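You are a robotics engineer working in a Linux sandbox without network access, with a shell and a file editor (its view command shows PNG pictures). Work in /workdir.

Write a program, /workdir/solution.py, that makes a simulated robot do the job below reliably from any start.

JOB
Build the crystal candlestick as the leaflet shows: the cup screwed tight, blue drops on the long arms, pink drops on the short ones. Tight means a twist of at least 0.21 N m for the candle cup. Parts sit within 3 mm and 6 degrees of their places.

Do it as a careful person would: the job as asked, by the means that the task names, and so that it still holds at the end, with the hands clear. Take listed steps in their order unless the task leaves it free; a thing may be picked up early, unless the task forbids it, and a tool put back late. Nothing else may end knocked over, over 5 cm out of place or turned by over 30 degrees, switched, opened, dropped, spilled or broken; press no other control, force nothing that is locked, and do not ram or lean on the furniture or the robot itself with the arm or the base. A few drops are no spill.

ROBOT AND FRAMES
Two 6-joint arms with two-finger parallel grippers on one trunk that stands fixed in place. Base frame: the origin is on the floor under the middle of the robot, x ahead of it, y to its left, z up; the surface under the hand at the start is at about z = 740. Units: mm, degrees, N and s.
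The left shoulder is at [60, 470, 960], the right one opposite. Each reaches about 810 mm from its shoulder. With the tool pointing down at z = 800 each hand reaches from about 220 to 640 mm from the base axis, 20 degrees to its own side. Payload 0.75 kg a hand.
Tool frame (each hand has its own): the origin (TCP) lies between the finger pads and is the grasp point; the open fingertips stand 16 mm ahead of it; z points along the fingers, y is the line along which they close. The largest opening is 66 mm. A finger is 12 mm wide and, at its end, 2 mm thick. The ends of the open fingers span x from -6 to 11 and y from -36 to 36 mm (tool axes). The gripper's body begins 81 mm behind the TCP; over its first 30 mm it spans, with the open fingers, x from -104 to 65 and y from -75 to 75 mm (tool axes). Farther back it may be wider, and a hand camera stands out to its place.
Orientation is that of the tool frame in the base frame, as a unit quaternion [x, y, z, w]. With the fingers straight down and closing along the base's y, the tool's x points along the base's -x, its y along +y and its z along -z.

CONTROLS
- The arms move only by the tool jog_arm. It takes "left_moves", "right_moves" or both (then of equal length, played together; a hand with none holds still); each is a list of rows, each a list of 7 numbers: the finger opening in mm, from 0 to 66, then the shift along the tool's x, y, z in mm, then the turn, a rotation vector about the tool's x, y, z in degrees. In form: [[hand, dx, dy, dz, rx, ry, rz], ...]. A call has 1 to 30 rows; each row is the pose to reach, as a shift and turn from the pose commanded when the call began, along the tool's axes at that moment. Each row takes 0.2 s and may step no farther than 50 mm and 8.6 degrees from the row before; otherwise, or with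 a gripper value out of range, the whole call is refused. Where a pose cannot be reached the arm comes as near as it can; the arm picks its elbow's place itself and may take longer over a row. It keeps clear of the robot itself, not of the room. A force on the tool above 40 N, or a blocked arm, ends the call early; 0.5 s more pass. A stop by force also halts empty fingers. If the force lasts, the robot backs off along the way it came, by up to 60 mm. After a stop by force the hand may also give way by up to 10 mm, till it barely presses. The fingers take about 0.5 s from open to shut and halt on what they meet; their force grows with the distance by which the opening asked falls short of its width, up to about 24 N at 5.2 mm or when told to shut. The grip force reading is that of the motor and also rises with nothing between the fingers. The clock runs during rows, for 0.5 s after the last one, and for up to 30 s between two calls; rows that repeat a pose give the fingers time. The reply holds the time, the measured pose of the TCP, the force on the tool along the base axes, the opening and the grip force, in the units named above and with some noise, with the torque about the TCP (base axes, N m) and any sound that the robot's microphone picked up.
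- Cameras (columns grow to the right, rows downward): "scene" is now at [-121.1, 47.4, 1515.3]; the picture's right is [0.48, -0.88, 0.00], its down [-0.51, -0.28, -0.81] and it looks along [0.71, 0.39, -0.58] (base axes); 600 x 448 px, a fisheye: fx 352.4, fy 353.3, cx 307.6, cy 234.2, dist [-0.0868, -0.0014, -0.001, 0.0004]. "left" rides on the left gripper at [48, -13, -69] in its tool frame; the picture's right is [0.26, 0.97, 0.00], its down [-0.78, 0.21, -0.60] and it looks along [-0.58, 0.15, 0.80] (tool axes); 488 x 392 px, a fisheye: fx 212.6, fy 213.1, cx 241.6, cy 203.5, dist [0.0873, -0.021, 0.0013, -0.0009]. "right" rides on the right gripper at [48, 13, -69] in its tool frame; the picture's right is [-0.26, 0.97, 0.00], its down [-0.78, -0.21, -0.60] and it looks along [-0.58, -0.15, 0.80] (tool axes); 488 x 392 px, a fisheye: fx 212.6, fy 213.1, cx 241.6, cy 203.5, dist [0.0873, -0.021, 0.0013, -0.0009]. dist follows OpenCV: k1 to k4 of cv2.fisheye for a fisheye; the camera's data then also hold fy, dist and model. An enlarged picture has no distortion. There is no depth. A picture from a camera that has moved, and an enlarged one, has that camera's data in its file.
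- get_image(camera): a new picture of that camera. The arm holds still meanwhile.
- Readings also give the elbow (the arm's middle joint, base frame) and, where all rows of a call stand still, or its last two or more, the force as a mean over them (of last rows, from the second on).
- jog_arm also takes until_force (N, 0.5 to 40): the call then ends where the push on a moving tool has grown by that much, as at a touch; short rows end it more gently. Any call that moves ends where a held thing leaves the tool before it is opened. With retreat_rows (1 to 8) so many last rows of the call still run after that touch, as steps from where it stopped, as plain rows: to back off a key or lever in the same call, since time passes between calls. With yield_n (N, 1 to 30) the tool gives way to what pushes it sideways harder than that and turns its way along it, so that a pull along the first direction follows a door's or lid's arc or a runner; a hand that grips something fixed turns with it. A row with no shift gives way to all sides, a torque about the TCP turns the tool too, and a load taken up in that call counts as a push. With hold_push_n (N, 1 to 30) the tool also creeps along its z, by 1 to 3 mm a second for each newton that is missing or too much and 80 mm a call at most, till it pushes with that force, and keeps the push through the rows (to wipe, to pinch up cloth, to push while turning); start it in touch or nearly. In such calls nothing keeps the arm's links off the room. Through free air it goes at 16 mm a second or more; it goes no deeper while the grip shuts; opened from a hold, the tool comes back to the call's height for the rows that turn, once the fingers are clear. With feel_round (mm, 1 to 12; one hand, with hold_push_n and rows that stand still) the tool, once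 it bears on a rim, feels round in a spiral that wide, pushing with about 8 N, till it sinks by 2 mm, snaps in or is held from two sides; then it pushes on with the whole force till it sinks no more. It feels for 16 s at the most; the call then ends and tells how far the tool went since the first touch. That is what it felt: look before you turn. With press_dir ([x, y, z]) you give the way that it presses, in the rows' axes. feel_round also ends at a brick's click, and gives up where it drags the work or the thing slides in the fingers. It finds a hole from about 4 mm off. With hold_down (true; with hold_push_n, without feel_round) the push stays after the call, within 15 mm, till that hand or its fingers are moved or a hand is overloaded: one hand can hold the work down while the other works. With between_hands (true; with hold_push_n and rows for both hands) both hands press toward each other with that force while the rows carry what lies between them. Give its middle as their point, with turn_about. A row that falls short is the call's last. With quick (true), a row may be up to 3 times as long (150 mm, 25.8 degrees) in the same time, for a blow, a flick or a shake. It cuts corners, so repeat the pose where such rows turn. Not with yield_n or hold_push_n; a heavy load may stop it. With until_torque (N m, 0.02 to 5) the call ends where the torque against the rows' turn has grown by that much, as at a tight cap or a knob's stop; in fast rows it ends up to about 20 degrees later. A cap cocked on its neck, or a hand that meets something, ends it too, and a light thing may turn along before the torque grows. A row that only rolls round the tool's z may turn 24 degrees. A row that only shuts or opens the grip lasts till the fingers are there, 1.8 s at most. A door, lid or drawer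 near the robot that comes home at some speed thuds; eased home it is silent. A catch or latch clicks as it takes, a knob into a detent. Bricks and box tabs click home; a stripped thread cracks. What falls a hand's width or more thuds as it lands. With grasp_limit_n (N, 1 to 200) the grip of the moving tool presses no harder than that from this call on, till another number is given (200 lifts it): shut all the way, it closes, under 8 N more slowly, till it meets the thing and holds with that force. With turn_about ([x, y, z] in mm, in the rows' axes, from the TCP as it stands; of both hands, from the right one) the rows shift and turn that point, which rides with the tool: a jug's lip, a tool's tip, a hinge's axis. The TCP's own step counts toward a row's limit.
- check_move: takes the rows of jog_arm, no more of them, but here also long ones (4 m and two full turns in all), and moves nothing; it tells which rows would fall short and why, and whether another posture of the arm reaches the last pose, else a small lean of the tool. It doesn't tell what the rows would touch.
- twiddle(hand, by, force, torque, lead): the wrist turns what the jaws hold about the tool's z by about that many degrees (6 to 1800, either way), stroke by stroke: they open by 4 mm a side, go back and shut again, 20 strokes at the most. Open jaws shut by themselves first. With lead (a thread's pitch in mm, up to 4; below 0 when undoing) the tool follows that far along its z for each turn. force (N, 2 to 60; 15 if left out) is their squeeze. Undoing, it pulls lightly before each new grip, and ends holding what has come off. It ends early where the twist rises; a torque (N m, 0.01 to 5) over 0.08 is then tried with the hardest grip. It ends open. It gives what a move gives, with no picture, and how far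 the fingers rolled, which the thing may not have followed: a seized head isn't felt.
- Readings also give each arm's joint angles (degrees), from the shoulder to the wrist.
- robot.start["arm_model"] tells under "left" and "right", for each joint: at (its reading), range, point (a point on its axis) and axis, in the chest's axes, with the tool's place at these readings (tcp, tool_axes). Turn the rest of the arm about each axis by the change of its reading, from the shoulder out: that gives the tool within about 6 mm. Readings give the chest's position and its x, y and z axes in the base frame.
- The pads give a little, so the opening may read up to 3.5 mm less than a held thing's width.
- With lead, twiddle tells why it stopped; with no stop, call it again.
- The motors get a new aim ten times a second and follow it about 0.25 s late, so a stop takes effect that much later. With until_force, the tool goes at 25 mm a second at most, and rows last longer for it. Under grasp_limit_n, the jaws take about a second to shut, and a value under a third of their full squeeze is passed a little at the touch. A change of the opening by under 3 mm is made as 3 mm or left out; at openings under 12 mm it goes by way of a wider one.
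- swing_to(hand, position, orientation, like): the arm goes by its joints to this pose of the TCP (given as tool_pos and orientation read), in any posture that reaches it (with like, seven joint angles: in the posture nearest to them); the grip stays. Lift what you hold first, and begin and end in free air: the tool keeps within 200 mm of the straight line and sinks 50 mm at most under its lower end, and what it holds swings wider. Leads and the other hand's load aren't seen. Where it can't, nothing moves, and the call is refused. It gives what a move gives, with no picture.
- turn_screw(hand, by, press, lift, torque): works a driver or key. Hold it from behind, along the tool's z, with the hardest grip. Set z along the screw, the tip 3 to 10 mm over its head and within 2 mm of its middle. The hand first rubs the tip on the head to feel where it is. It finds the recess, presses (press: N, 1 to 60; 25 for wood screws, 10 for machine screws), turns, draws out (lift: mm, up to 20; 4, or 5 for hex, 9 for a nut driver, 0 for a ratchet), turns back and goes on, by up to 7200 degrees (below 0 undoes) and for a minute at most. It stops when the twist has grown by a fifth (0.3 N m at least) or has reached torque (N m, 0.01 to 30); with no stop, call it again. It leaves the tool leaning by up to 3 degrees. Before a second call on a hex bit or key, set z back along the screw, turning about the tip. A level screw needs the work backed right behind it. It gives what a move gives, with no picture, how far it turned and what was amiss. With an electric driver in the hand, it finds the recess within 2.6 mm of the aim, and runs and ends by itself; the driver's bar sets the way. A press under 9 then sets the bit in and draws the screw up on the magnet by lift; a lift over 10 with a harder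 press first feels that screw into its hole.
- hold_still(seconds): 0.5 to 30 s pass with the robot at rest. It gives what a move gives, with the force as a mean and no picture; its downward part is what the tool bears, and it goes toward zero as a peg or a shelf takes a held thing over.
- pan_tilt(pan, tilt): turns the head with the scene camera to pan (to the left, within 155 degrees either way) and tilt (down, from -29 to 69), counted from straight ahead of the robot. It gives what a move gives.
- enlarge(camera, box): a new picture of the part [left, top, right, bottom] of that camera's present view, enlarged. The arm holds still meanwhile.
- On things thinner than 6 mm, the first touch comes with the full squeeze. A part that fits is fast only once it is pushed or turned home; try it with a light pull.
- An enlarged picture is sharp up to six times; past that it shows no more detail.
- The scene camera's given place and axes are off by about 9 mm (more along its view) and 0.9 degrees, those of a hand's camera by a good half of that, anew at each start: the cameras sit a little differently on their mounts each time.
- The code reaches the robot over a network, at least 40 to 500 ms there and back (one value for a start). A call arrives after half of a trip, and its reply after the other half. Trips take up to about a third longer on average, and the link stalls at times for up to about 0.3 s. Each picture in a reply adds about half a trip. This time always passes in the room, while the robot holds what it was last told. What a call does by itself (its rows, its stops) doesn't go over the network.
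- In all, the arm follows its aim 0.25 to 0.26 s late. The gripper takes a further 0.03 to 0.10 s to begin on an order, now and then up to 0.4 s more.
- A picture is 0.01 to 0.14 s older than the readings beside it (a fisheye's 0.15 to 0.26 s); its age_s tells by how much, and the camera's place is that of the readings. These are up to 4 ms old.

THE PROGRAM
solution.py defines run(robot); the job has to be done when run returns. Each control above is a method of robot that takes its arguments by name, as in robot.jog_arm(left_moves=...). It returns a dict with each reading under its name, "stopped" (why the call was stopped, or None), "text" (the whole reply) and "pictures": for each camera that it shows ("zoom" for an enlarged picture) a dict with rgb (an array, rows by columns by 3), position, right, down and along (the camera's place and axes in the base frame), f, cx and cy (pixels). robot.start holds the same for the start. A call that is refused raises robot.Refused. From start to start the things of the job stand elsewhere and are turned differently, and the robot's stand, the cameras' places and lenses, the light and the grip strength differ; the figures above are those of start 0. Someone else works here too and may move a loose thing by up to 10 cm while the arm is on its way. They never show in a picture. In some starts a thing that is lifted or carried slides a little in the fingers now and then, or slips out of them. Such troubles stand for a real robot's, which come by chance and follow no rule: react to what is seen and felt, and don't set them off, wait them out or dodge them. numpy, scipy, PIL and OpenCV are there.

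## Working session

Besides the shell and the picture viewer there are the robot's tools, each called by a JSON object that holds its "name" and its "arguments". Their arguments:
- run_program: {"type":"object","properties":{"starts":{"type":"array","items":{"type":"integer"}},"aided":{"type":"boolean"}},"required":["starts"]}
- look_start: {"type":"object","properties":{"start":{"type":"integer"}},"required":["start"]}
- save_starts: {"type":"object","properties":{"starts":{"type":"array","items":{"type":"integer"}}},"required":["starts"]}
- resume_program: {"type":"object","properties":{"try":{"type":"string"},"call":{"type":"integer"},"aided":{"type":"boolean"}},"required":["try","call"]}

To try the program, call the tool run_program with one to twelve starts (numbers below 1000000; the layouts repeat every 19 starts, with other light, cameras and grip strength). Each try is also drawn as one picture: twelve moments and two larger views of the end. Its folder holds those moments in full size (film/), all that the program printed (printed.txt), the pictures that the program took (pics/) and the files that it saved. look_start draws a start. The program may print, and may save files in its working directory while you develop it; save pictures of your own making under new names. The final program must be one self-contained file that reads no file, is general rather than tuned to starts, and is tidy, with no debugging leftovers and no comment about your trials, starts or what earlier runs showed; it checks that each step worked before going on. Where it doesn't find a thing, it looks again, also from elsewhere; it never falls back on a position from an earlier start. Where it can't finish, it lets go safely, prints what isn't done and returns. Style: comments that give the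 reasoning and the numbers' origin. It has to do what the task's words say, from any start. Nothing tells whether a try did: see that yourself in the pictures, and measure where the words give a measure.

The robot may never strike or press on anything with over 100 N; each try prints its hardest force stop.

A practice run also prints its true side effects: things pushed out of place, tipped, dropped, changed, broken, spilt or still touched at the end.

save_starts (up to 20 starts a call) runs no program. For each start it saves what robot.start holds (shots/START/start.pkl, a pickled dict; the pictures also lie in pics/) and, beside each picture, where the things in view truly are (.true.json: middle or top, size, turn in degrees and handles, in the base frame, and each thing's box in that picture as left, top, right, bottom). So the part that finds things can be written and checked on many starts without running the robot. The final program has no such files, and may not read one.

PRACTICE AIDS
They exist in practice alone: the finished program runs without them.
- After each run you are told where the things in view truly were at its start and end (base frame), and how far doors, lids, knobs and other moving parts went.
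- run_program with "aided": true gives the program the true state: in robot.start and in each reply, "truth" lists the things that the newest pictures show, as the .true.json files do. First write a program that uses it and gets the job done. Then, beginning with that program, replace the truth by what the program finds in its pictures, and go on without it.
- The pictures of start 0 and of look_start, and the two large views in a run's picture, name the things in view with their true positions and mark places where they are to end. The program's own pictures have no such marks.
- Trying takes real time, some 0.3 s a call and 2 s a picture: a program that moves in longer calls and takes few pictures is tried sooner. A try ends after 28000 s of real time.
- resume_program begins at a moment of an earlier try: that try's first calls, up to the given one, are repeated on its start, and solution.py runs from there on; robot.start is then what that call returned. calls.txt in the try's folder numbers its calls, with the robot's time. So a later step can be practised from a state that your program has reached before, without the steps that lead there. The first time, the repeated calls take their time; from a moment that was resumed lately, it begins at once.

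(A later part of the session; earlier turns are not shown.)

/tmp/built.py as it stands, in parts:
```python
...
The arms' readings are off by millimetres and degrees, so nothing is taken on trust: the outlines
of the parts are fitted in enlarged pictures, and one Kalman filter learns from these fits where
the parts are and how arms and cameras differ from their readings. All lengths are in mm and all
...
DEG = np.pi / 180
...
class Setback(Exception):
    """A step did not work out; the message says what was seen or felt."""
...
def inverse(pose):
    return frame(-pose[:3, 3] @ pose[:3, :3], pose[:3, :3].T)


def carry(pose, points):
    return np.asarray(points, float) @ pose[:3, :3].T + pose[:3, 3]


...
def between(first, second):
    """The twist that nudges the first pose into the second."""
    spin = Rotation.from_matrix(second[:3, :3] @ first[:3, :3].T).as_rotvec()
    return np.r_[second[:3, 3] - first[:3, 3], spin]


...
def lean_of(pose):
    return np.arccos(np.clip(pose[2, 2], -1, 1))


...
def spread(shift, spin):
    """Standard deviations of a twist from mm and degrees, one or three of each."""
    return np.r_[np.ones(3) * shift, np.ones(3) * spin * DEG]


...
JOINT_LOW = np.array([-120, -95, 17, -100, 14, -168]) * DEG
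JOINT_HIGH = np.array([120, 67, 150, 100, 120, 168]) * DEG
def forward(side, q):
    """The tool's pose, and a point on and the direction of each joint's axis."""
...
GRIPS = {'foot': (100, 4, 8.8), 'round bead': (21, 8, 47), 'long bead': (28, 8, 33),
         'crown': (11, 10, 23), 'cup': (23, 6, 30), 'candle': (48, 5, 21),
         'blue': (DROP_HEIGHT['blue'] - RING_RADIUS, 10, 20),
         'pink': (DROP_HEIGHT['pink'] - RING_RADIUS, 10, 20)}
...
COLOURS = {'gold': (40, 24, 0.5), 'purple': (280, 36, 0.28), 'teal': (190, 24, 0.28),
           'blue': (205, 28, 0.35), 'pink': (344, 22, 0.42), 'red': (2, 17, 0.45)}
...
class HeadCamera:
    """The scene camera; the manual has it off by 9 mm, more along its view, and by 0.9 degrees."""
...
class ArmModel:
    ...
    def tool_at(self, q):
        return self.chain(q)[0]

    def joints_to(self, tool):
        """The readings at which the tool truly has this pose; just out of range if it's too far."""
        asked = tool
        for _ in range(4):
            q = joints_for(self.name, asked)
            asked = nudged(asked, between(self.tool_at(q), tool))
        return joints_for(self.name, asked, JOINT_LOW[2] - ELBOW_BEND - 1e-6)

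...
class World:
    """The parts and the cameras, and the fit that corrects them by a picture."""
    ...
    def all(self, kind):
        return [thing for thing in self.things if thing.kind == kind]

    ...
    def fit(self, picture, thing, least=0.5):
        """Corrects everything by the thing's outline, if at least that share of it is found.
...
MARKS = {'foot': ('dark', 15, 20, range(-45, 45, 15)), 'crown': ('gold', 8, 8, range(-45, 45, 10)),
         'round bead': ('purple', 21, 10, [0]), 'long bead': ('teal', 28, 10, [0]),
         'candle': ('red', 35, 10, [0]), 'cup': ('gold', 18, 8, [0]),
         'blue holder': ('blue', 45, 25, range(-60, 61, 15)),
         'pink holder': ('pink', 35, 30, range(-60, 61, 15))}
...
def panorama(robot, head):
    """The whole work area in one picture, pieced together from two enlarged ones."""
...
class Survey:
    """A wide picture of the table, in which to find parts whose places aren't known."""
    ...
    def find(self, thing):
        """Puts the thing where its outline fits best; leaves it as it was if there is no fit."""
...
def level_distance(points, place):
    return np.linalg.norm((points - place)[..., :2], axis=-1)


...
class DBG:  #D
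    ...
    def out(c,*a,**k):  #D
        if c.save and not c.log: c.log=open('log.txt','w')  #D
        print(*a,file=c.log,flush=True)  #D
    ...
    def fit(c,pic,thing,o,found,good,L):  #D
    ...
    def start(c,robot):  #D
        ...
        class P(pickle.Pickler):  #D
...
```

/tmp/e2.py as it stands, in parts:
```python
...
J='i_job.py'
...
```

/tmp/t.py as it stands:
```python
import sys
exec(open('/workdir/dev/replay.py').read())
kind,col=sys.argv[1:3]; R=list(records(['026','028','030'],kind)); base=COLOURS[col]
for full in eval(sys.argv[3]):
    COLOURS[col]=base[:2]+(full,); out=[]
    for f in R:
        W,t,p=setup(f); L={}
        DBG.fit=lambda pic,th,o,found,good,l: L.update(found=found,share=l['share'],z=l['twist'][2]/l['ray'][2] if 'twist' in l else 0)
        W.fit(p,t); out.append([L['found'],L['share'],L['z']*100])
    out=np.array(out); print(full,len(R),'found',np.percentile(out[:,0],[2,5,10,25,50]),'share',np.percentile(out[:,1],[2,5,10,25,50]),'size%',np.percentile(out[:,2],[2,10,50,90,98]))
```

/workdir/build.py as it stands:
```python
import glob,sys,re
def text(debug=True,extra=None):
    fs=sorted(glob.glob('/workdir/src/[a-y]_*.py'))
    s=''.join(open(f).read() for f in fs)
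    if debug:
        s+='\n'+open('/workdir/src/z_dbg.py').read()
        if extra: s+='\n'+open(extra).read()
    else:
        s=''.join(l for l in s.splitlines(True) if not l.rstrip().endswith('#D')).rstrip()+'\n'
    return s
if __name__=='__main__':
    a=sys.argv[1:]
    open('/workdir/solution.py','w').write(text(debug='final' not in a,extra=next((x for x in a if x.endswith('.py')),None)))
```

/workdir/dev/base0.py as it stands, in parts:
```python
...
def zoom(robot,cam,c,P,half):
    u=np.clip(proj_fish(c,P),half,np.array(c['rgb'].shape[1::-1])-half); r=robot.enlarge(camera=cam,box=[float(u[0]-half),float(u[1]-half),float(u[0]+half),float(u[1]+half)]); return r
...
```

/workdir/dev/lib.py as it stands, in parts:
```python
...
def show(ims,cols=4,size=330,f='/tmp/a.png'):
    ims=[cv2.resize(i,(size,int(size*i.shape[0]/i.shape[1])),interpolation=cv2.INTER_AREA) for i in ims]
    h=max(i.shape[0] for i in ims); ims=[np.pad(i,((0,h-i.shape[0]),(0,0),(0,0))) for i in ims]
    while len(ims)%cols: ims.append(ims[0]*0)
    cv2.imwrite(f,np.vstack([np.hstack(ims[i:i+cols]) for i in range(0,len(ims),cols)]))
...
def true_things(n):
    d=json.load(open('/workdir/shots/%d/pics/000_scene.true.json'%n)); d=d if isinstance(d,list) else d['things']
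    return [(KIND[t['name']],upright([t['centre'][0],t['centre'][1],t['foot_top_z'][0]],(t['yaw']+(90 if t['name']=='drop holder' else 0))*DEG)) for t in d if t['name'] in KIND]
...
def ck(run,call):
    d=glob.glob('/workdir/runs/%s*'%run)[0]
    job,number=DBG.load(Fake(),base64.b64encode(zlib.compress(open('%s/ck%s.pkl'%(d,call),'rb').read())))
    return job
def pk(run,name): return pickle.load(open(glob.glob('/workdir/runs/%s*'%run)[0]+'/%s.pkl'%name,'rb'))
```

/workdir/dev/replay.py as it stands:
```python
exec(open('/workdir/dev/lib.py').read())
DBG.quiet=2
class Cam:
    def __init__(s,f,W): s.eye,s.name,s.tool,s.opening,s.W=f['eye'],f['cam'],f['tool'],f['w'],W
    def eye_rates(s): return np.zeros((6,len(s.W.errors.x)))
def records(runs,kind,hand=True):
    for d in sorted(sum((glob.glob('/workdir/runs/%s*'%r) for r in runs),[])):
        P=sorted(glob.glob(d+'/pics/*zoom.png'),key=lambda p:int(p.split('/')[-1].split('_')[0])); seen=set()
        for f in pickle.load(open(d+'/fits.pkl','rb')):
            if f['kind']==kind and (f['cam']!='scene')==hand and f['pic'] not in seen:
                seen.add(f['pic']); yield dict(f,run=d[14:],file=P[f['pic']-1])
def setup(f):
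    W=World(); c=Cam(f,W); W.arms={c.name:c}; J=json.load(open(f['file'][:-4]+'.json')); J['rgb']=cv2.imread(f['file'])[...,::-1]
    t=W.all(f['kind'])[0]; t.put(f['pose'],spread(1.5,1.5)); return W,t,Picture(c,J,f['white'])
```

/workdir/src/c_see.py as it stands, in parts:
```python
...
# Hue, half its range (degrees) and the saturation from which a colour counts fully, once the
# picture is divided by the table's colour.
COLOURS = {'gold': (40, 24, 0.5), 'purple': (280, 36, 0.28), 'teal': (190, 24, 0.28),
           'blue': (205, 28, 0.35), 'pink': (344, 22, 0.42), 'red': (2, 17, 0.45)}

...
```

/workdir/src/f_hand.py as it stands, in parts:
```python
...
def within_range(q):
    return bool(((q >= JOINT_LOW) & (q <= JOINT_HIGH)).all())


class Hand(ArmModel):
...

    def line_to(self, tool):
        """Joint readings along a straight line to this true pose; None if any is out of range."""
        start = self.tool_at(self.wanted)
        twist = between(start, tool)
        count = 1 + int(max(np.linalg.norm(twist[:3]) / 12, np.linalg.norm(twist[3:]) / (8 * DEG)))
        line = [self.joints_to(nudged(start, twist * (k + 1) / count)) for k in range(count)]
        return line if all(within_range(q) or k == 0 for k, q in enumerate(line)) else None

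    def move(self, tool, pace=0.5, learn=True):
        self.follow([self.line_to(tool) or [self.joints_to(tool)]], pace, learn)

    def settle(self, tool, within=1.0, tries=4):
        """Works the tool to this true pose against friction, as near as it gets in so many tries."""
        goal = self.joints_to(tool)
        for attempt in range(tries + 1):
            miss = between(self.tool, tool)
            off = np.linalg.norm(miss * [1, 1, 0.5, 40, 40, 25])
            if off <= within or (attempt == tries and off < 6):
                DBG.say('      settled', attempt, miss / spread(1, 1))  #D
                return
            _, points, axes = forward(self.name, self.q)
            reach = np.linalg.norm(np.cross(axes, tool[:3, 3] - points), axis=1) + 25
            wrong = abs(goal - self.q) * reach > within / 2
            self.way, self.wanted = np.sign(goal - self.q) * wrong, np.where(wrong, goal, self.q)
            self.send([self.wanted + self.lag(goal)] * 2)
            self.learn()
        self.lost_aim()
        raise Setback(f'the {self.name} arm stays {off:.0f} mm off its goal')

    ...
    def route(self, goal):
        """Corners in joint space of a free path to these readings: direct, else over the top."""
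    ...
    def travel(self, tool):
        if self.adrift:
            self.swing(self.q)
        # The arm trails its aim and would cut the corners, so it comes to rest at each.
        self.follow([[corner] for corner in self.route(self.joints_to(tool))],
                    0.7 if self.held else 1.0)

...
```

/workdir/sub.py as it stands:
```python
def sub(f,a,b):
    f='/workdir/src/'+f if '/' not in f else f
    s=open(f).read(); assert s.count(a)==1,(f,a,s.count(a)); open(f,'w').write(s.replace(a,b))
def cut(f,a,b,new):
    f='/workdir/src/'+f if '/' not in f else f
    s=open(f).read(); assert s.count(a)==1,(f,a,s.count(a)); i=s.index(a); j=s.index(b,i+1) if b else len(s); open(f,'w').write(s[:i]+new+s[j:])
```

```bash
cd /workdir && export OMP_NUM_THREADS=1; python3 /tmp/t.py "candle" red "(0.45,0.3,0.2)" & python3 /tmp/t.py "cup" gold "(0.5,0.4,0.3)" > /tmp/o2.txt; wait; cat /tmp/o2.txt; cat > /tmp/u.py <<'E'
exec(open('/workdir/dev/replay.py').read())
COLOURS['teal']=(190,24,0.11); out=[]
fit0=DBG.fit; DBG.quiet=True
for f in records(['026','028','030'],'long bead'):
    W,t,p=setup(f); L={}
    def g(pic,th,o,found,good,l): L.update(found=found,share=l['share']); fit0(pic,th,o,found,good,l)
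    DBG.fit=g; DBG.ims=[]; W.fit(p,t)
    if DBG.ims: out.append((L['found']*L['share'],f['run'],f['n'],DBG.ims[0]))
out.sort(key=lambda o:o[0]); print([(round(a,2),b,c) for a,b,c,_ in out[:10]]); show([o[3] for o in out[:10]],5,300)
E
python3 /tmp/u.py; ls dev
```

```text
0.45 215 found [0.64 0.68 0.72 0.82 0.86] share [0.59 0.62 0.68 0.79 0.91] size% [-3.1  -2.48 -0.87  1.85  3.05]
0.3 215 found [0.67 0.69 0.73 0.84 0.88] share [0.66 0.75 0.79 0.89 0.98] size% [-3.15 -2.65 -0.89  1.39  3.08]
0.2 215 found [0.67 0.69 0.74 0.84 0.89] share [0.74 0.76 0.83 0.92 0.98] size% [-3.23 -2.68 -0.9   1.34  2.87]
0.5 260 found [0.7  0.76 0.8  0.86 0.91] share [0.68 0.72 0.75 0.83 0.93] size% [-1.65 -1.21 -0.6   0.02  0.39]
0.4 260 found [0.64 0.74 0.79 0.85 0.91] share [0.75 0.79 0.85 0.92 0.98] size% [-1.74 -1.27 -0.67 -0.01  0.33]
0.3 260 found [0.58 0.7  0.75 0.82 0.89] share [0.76 0.9  0.94 0.97 1.  ] size% [-2.43 -1.58 -0.8  -0.09  0.3 ]
[(np.float64(0.08), '028_start0', 58), (np.float64(0.31), '030_start21', 52), (np.float64(0.34), '028_start13', 33), (np.float64(0.35), '028_start13', 75), (np.float64(0.36), '028_start13', 78), (np.float64(0.36), '030_start23', 75), (np.float64(0.38), '026_start8', 27), (np.float64(0.42), '028_start0', 59), (np.float64(0.43), '028_start13', 34), (np.float64(0.46), '030_start29', 87)]
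base0.py
drift.py
dropfit.py
fing.py
geo.py
kin.py
lib.py
moved.py
over.py
plot.py
replay.py
see0.py
t1.py
t2.py
t3.py
t4.py
t5.py
t6.py
t7.py
t8.py
x_cap.py
x_cup.py
x_servo.py
x_survey.py
```

View /tmp/a.png

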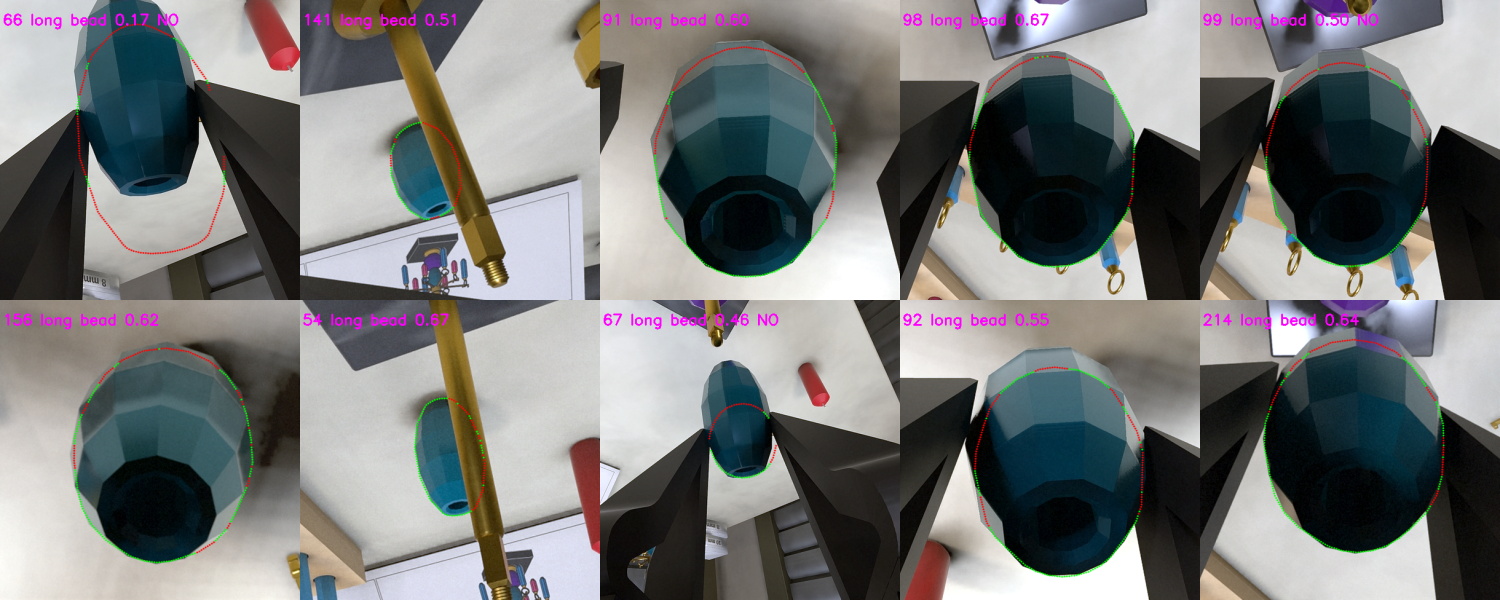

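```bash
cd /workdir && python3 - <<'E'
import pickle
S=pickle.load(open('/workdir/shots/0/start.pkl','rb'))
m=S['arm_model']['left']; print([ (j['range']) for j in (m['joints'] if 'joints' in m else [])] or m)
E
cat > dev/surv.py <<'E'
import sys
exec(open('/workdir/dev/lib.py').read())
DBG.quiet=2; DBG.say=classmethod(lambda *a:None)
exec(sys.argv[2] if len(sys.argv)>2 else '')
def load(p): J=json.load(open(p[:-4]+'.json')); J['rgb']=np.ascontiguousarray(cv2.imread(p)[...,::-1]); return J
bad=0; E=[]
for d in sorted(sum((glob.glob('/workdir/runs/%s*'%r) for r in sys.argv[1].split(',')),[])):
    n=int(d.split('start')[-1]); P=sorted(glob.glob(d+'/pics/*zoom.png'),key=lambda p:int(p.split('/')[-1].split('_')[0]))[:2]
    class R:
        def enlarge(**k): return {'pictures':{'zoom':load(P.pop(0))}}
    W=World(); head=HeadCamera(W.errors,load(d+'/pics/002_scene.png')); S=Survey(W,panorama(R,head)); TT=true_things(n%19); o=''
    for k in MARKS:
        t=W.all(k)[0]; S.find(t)
    for k in MARKS:
        t=W.all(k)[0]; e=min(level_distance(T[:3,3],t.place) for kk,T in TT if kk==k.split()[-1] or kk==k)
        if t.missing: o+=' MISSING '+k
        elif e>30: o+=' WRONG %s %.0f'%(k,e)
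        else: E.append(e)
    if o: print(d[14:],o,flush=True)
print(len(E),np.percentile(E,[50,90,100]))
E
export OMP_NUM_THREADS=1; python3 dev/surv.py 026,028,030 > /tmp/o1.txt & python3 dev/surv.py 026,028,030 "COLOURS.update(teal=(190,24,.12),purple=(280,36,.14),red=(2,17,.3))" > /tmp/o2.txt; wait; cat /tmp/o1.txt; echo; cat /tmp/o2.txt
```

```text
{'at': [53.61, 24.61, 0.0, 60.99, 0.16, 95.4, 53.36], 'range': [[-175.0, 175.0], [-104.0, 70.0], [0.0, 0.0], [2.0, 178.0], [-175.0, 175.0], [-105.0, 126.0], [-175.0, 175.0]], 'point': [[60.0, 470.0, -48.0], [60.0, 470.0, 0.0], [60.0, 470.0, 0.0], [166.2, 325.8, 248.0], [284.5, 165.3, 263.3], [343.7, 85.1, 271.0], [342.4, 86.4, 166.2]], 'axis': [[0.0, 0.0, -1.0], [0.805, 0.5933, 0.0], [0.0, 0.0, 0.0], [0.805, 0.5933, 0.0], [-0.5915, 0.8026, -0.0767], [0.8051, 0.5931, -0.0027], [0.0126, -0.0125, 0.9998]], 'slides': [False, False, False, False, False, False, False], 'tcp': [341.3, 87.5, 71.2], 'tool_axes': [[-0.9999, 0.0037, 0.0118], [0.0039, 0.9999, 0.0124], [-0.0118, 0.0125, -0.9999]]}
030_start21  MISSING round bead
223 [10.82 20.28 26.57]

026_start10  MISSING pink holder
223 [11.01 19.72 27.45]
```

```bash
cd /workdir && cat > /tmp/e.py <<'E'
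from sub import *
sub('c_see.py',"""COLOURS = {'gold': (40, 24, 0.5), 'purple': (280, 36, 0.28), 'teal': (190, 24, 0.28),
           'blue': (205, 28, 0.35), 'pink': (344, 22, 0.42), 'red': (2, 17, 0.45)}""","""COLOURS = {'gold': (40, 24, 0.5), 'purple': (280, 36, 0.14), 'teal': (190, 24, 0.12),
           'blue': (205, 28, 0.35), 'pink': (344, 22, 0.42), 'red': (2, 17, 0.33)}""")
sub('c_see.py',"# picture is divided by the table's colour.","# picture is divided by the table's colour. The beads' facets are nearly grey at a grazing angle.")
sub('f_hand.py',"    def line_to(self, tool):",'''    def readings_for(self, tool):
        """Like joints_to, but never more than 2 degrees into the margins of the joints' ranges."""
        q = np.clip(self.joints_to(tool), JOINT_LOW - 2 * DEG, JOINT_HIGH + 2 * DEG)
        if np.linalg.norm(between(self.tool_at(q), tool) / spread(25, 7)) > 1:
            raise Setback(f'the {self.name} arm does not reach that far')
        return q

    def line_to(self, tool):''')
sub('f_hand.py',"or [self.joints_to(tool)]]","or [self.readings_for(tool)]]")
sub('f_hand.py',"        goal = self.joints_to(tool)\n","        goal = self.readings_for(tool)\n")
sub('f_hand.py',"self.route(self.joints_to(tool))","self.route(self.readings_for(tool))")
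sub('f_hand.py',"return line if all(within_range(q) or k == 0 for k, q in enumerate(line)) else None","return line if all(map(within_range, line[1:] or line)) else None")
E
python3 /tmp/e.py; cat > dev/slides.py <<'E'
import sys
exec(open('/workdir/dev/lib.py').read())
# true motion of held things in the fingers, from the truth's tilt and the fitted own pose
for d in sorted(sum((glob.glob('/workdir/runs/%s*'%r) for r in sys.argv[1].split(',')),[]),key=lambda d:(d[:17],int(d.split('start')[-1]))):
    F=pickle.load(open(d+'/fits.pkl','rb')); o=[]; last={}
    for f in F: last[f['pic'],f['kind']]=f
    for f in last.values():
        if not f['held'] or f['kind'] not in GRIPS or f['tool'] is None: continue
        p=carry(inverse(f['tool'])@f['pose'],GRIPS[f['kind']][0]*Z)-GRIPS[f['kind']][1]*Z
        if np.linalg.norm(p)>4 or lean_of(f['pose'])>7*DEG: o.append('#%d %s %s %.0f'%(f['n'],f['kind'],p.round(),lean_of(f['pose'])/DEG))
    if o: print(d[14:],' | '.join(o))
E
python3 dev/slides.py 023,026,028,029,030 | cut -c1-330
```

```text
023_start2 #37 cup [-4. -0. -2.] 1
026_start10 #75 long bead [-1.  0.  0.] 18
028_start0 #66 long bead [ 6.  0. 12.] 18 | #69 long bead [ 6.  0. 13.] 0
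028_start13 #42 long bead [ 2.  0. -6.] 2
029_start13 #90 long bead [ 0.  1. -3.] 10
030_start23 #85 long bead [-6.  1. -5.] 54
030_start31 #103 crown [ 1. -0.  4.] 0
```

```bash
cd /workdir && ls runs | tr '\n' ' '; echo; grep -l "left the tool" runs/*/log.txt runs/*/printed.txt 2>/dev/null; grep -H "does not sit\|not seen in the fingers\|slipped" runs/*/log.txt | cut -c1-140; python3 dev/slides.py 020,021,022,024,025 2>&1 | cut -c1-300 | tail; grep -n "bring long bead" -A14 runs/028_start0/log.txt | cut -c1-170; python3 - <<'E'
exec(open('/workdir/dev/lib.py').read())
M=pk('028_start0','moves')
for i,m in enumerate(M):
    if 205<m['clock']<245 or 275<m['clock']<288: print(m['clock'],m['side'][0],m['n'],m['w'],forward(m['side'],m['q'])[0][:3,3].round())
E
```

```text
002_start0 003_start0 004_start0 005_start0 006_start4 007_start16 008_start0 009_start0 010_start0 010_start1 010_start2 010_start3 010_start4 010_start5 010_start6 010_start7 010_start8 010_start9 011_start3 012_start0 013_start8 014_start8 015_start8 016_start8 017_start8 018_start8 019_start8 020_start8 021_start17 022_start0 022_start1 022_start3 022_start4 022_start5 022_start6 023_start1 023_start2 023_start7 023_start9 024_start10 024_start11 024_start12 024_start18 024_start3 024_start5 024_start6 024_start8 025_start2 026_start10 026_start11 026_start12 026_start18 026_start3 026_start5 026_start6 026_start8 027_start3 028_start0 028_start10 028_start12 028_start13 028_start14 028_start15 028_start18 028_start4 029_start13 030_start20 030_start21 030_start22 030_start23 030_start24 030_start25 030_start26 030_start27 030_start28 030_start29 030_start30 030_start31 
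runs/016_start8/log.txt
runs/022_start0/log.txt
runs/028_start0/log.txt
runs/028_start13/log.txt
runs/028_start0/printed.txt
runs/022_start3/log.txt:== call 568 t 1124 SETBACK the candle does not sit in the fingers as it should
runs/022_start4/log.txt:== call 423 t 807 SETBACK the pink does not sit in the fingers as it should
Traceback (most recent call last):
  File "/workdir/dev/slides.py", line 5, in <module>
    F=pickle.load(open(d+'/fits.pkl','rb')); o=[]; last={}
                  ~~~~^^^^^^^^^^^^^^^^^^^^
FileNotFoundError: [Errno 2] No such file or directory: '/workdir/runs/020_start8/fits.pkl'
103:== call 140 t 230 bring long bead
104-   fit#58 right long bead n203 found 0.17 col 0.37 mah 0.7 REJECTED [-0.4  0.1 -2.6  0.4 -0.1 -0.2] 
105-   fit#59 right long bead n82 found 0.48 col 0.97 mah 21.6 REJECTED [ 1.9 -5.  26.2  8.6 -2.7 -1.8] 
106-   fit#60 right long bead n99 found 0.76 col 0.93 mah 29.0  [ -1.3 -13.9  10.8  29.3  -5.5  -5.2]  err [-1.2 -7.2  5.5] yaw 40 tilt 1/15
107-   fit#61 right long bead n106 found 0.90 col 0.95 mah 31.3  [ -1.5 -14.4  11.7  30.7  -6.2  -5.1]  err [-1.1 -7.4  5.2] yaw 40 tilt 17/15
108-   fit#62 right long bead n107 found 0.99 col 0.84 mah 20.6  [ -1.5 -14.8  11.5  16.1  -2.4  -2.9]  err [-1.3 -7.6  4.9] yaw 40 tilt 17/15
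109-   fit#63 right long bead n107 found 0.99 col 0.87 mah 16.5  [ -1.4 -14.7  12.    2.7  -0.4  -0.1]  err [-1.1 -7.2  4.8] yaw 40 tilt 18/15
110-   fit#64 right long bead n106 found 0.74 col 0.83 mah 21.7  [ -0.4 -10.6  14.2  23.7  -4.9  -1.8]  err [ 0.6 -4.6  7.4] yaw -41 tilt 55/15
111-   fit#65 right long bead n105 found 0.71 col 0.85 mah 14.8  [ -0.7 -10.8  15.1   8.6  -3.    0.1]  err [ 0.8 -4.8  7.4] yaw -43 tilt 55/15
112-   fit#66 right long bead n108 found 0.99 col 0.89 mah 2.2  [ 0.4 -1.4  6.7  0.4 -0.   0.3]  err [-0.8 -6.8  4.2] yaw 40 tilt 18/15
113-   fit#67 right foot n294 found 0.96 col 0.99 mah 0.2  [-1.1  0.3  0.5 -0.1 -0.1  0.1]  err [ 1.5 -5.  -0.5] yaw -0 tilt 0/0
114-   fit#68 right foot n288 found 0.94 col 0.99 mah 4.7  [ 0.4  1.3 -2.1 -0.2 -0.   0. ]  err [ 0.9 -5.3 -0.5] yaw -0 tilt 0/0
115-   fit#69 right long bead n192 found 0.99 col 0.68 mah 1.6  [ 0.4 -0.9  5.4  0.1 -0.2  0.1]  err [-0.6 -6.2  2. ] yaw 38 tilt 0/3
116-   fit#70 right foot n241 found 0.97 col 0.99 mah 9.0  [ 0.2 -1.1  2.7 -0.2  0.3  0.1]  err [ 1.1 -5.2 -0.5] yaw -0 tilt 0/0
117-      settled 3 [ 0.1 -0.5  0.3 -0.3 -0.   0.2]
206.8 l 14 43.5 [355.  70. 814.]
208.2 l 4 65.9 [354.  70. 814.]
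211.7 l 14 65.9 [355.  69. 955.]
218.5 l 24 65.9 [ 330.  499. 1052.]
222.7 r 18 52.5 [ 349. -218.  844.]
225.0 r 7 52.5 [ 361. -222.  802.]
227.0 r 6 52.5 [ 370. -225.  774.]
228.5 r 4 30.9 [ 370. -225.  774.]
230.3 r 6 30.9 [ 369. -225.  803.]
235.3 r 20 30.7 [412. -38. 941.]
239.7 r 19 30.7 [373.  83. 953.]
243.6 r 10 30.7 [372.  71. 951.]
275.9 l 7 43.0 [497. 293. 791.]
278.0 l 6 43.0 [499. 293. 763.]
279.2 l 2 43.0 [498. 293. 762.]
280.5 l 4 21.6 [498. 293. 762.]
282.3 l 6 21.6 [500. 292. 790.]
285.1 l 20 0.0 [498. 293. 896.]
286.5 l 4 0.0 [498. 293. 896.]
```

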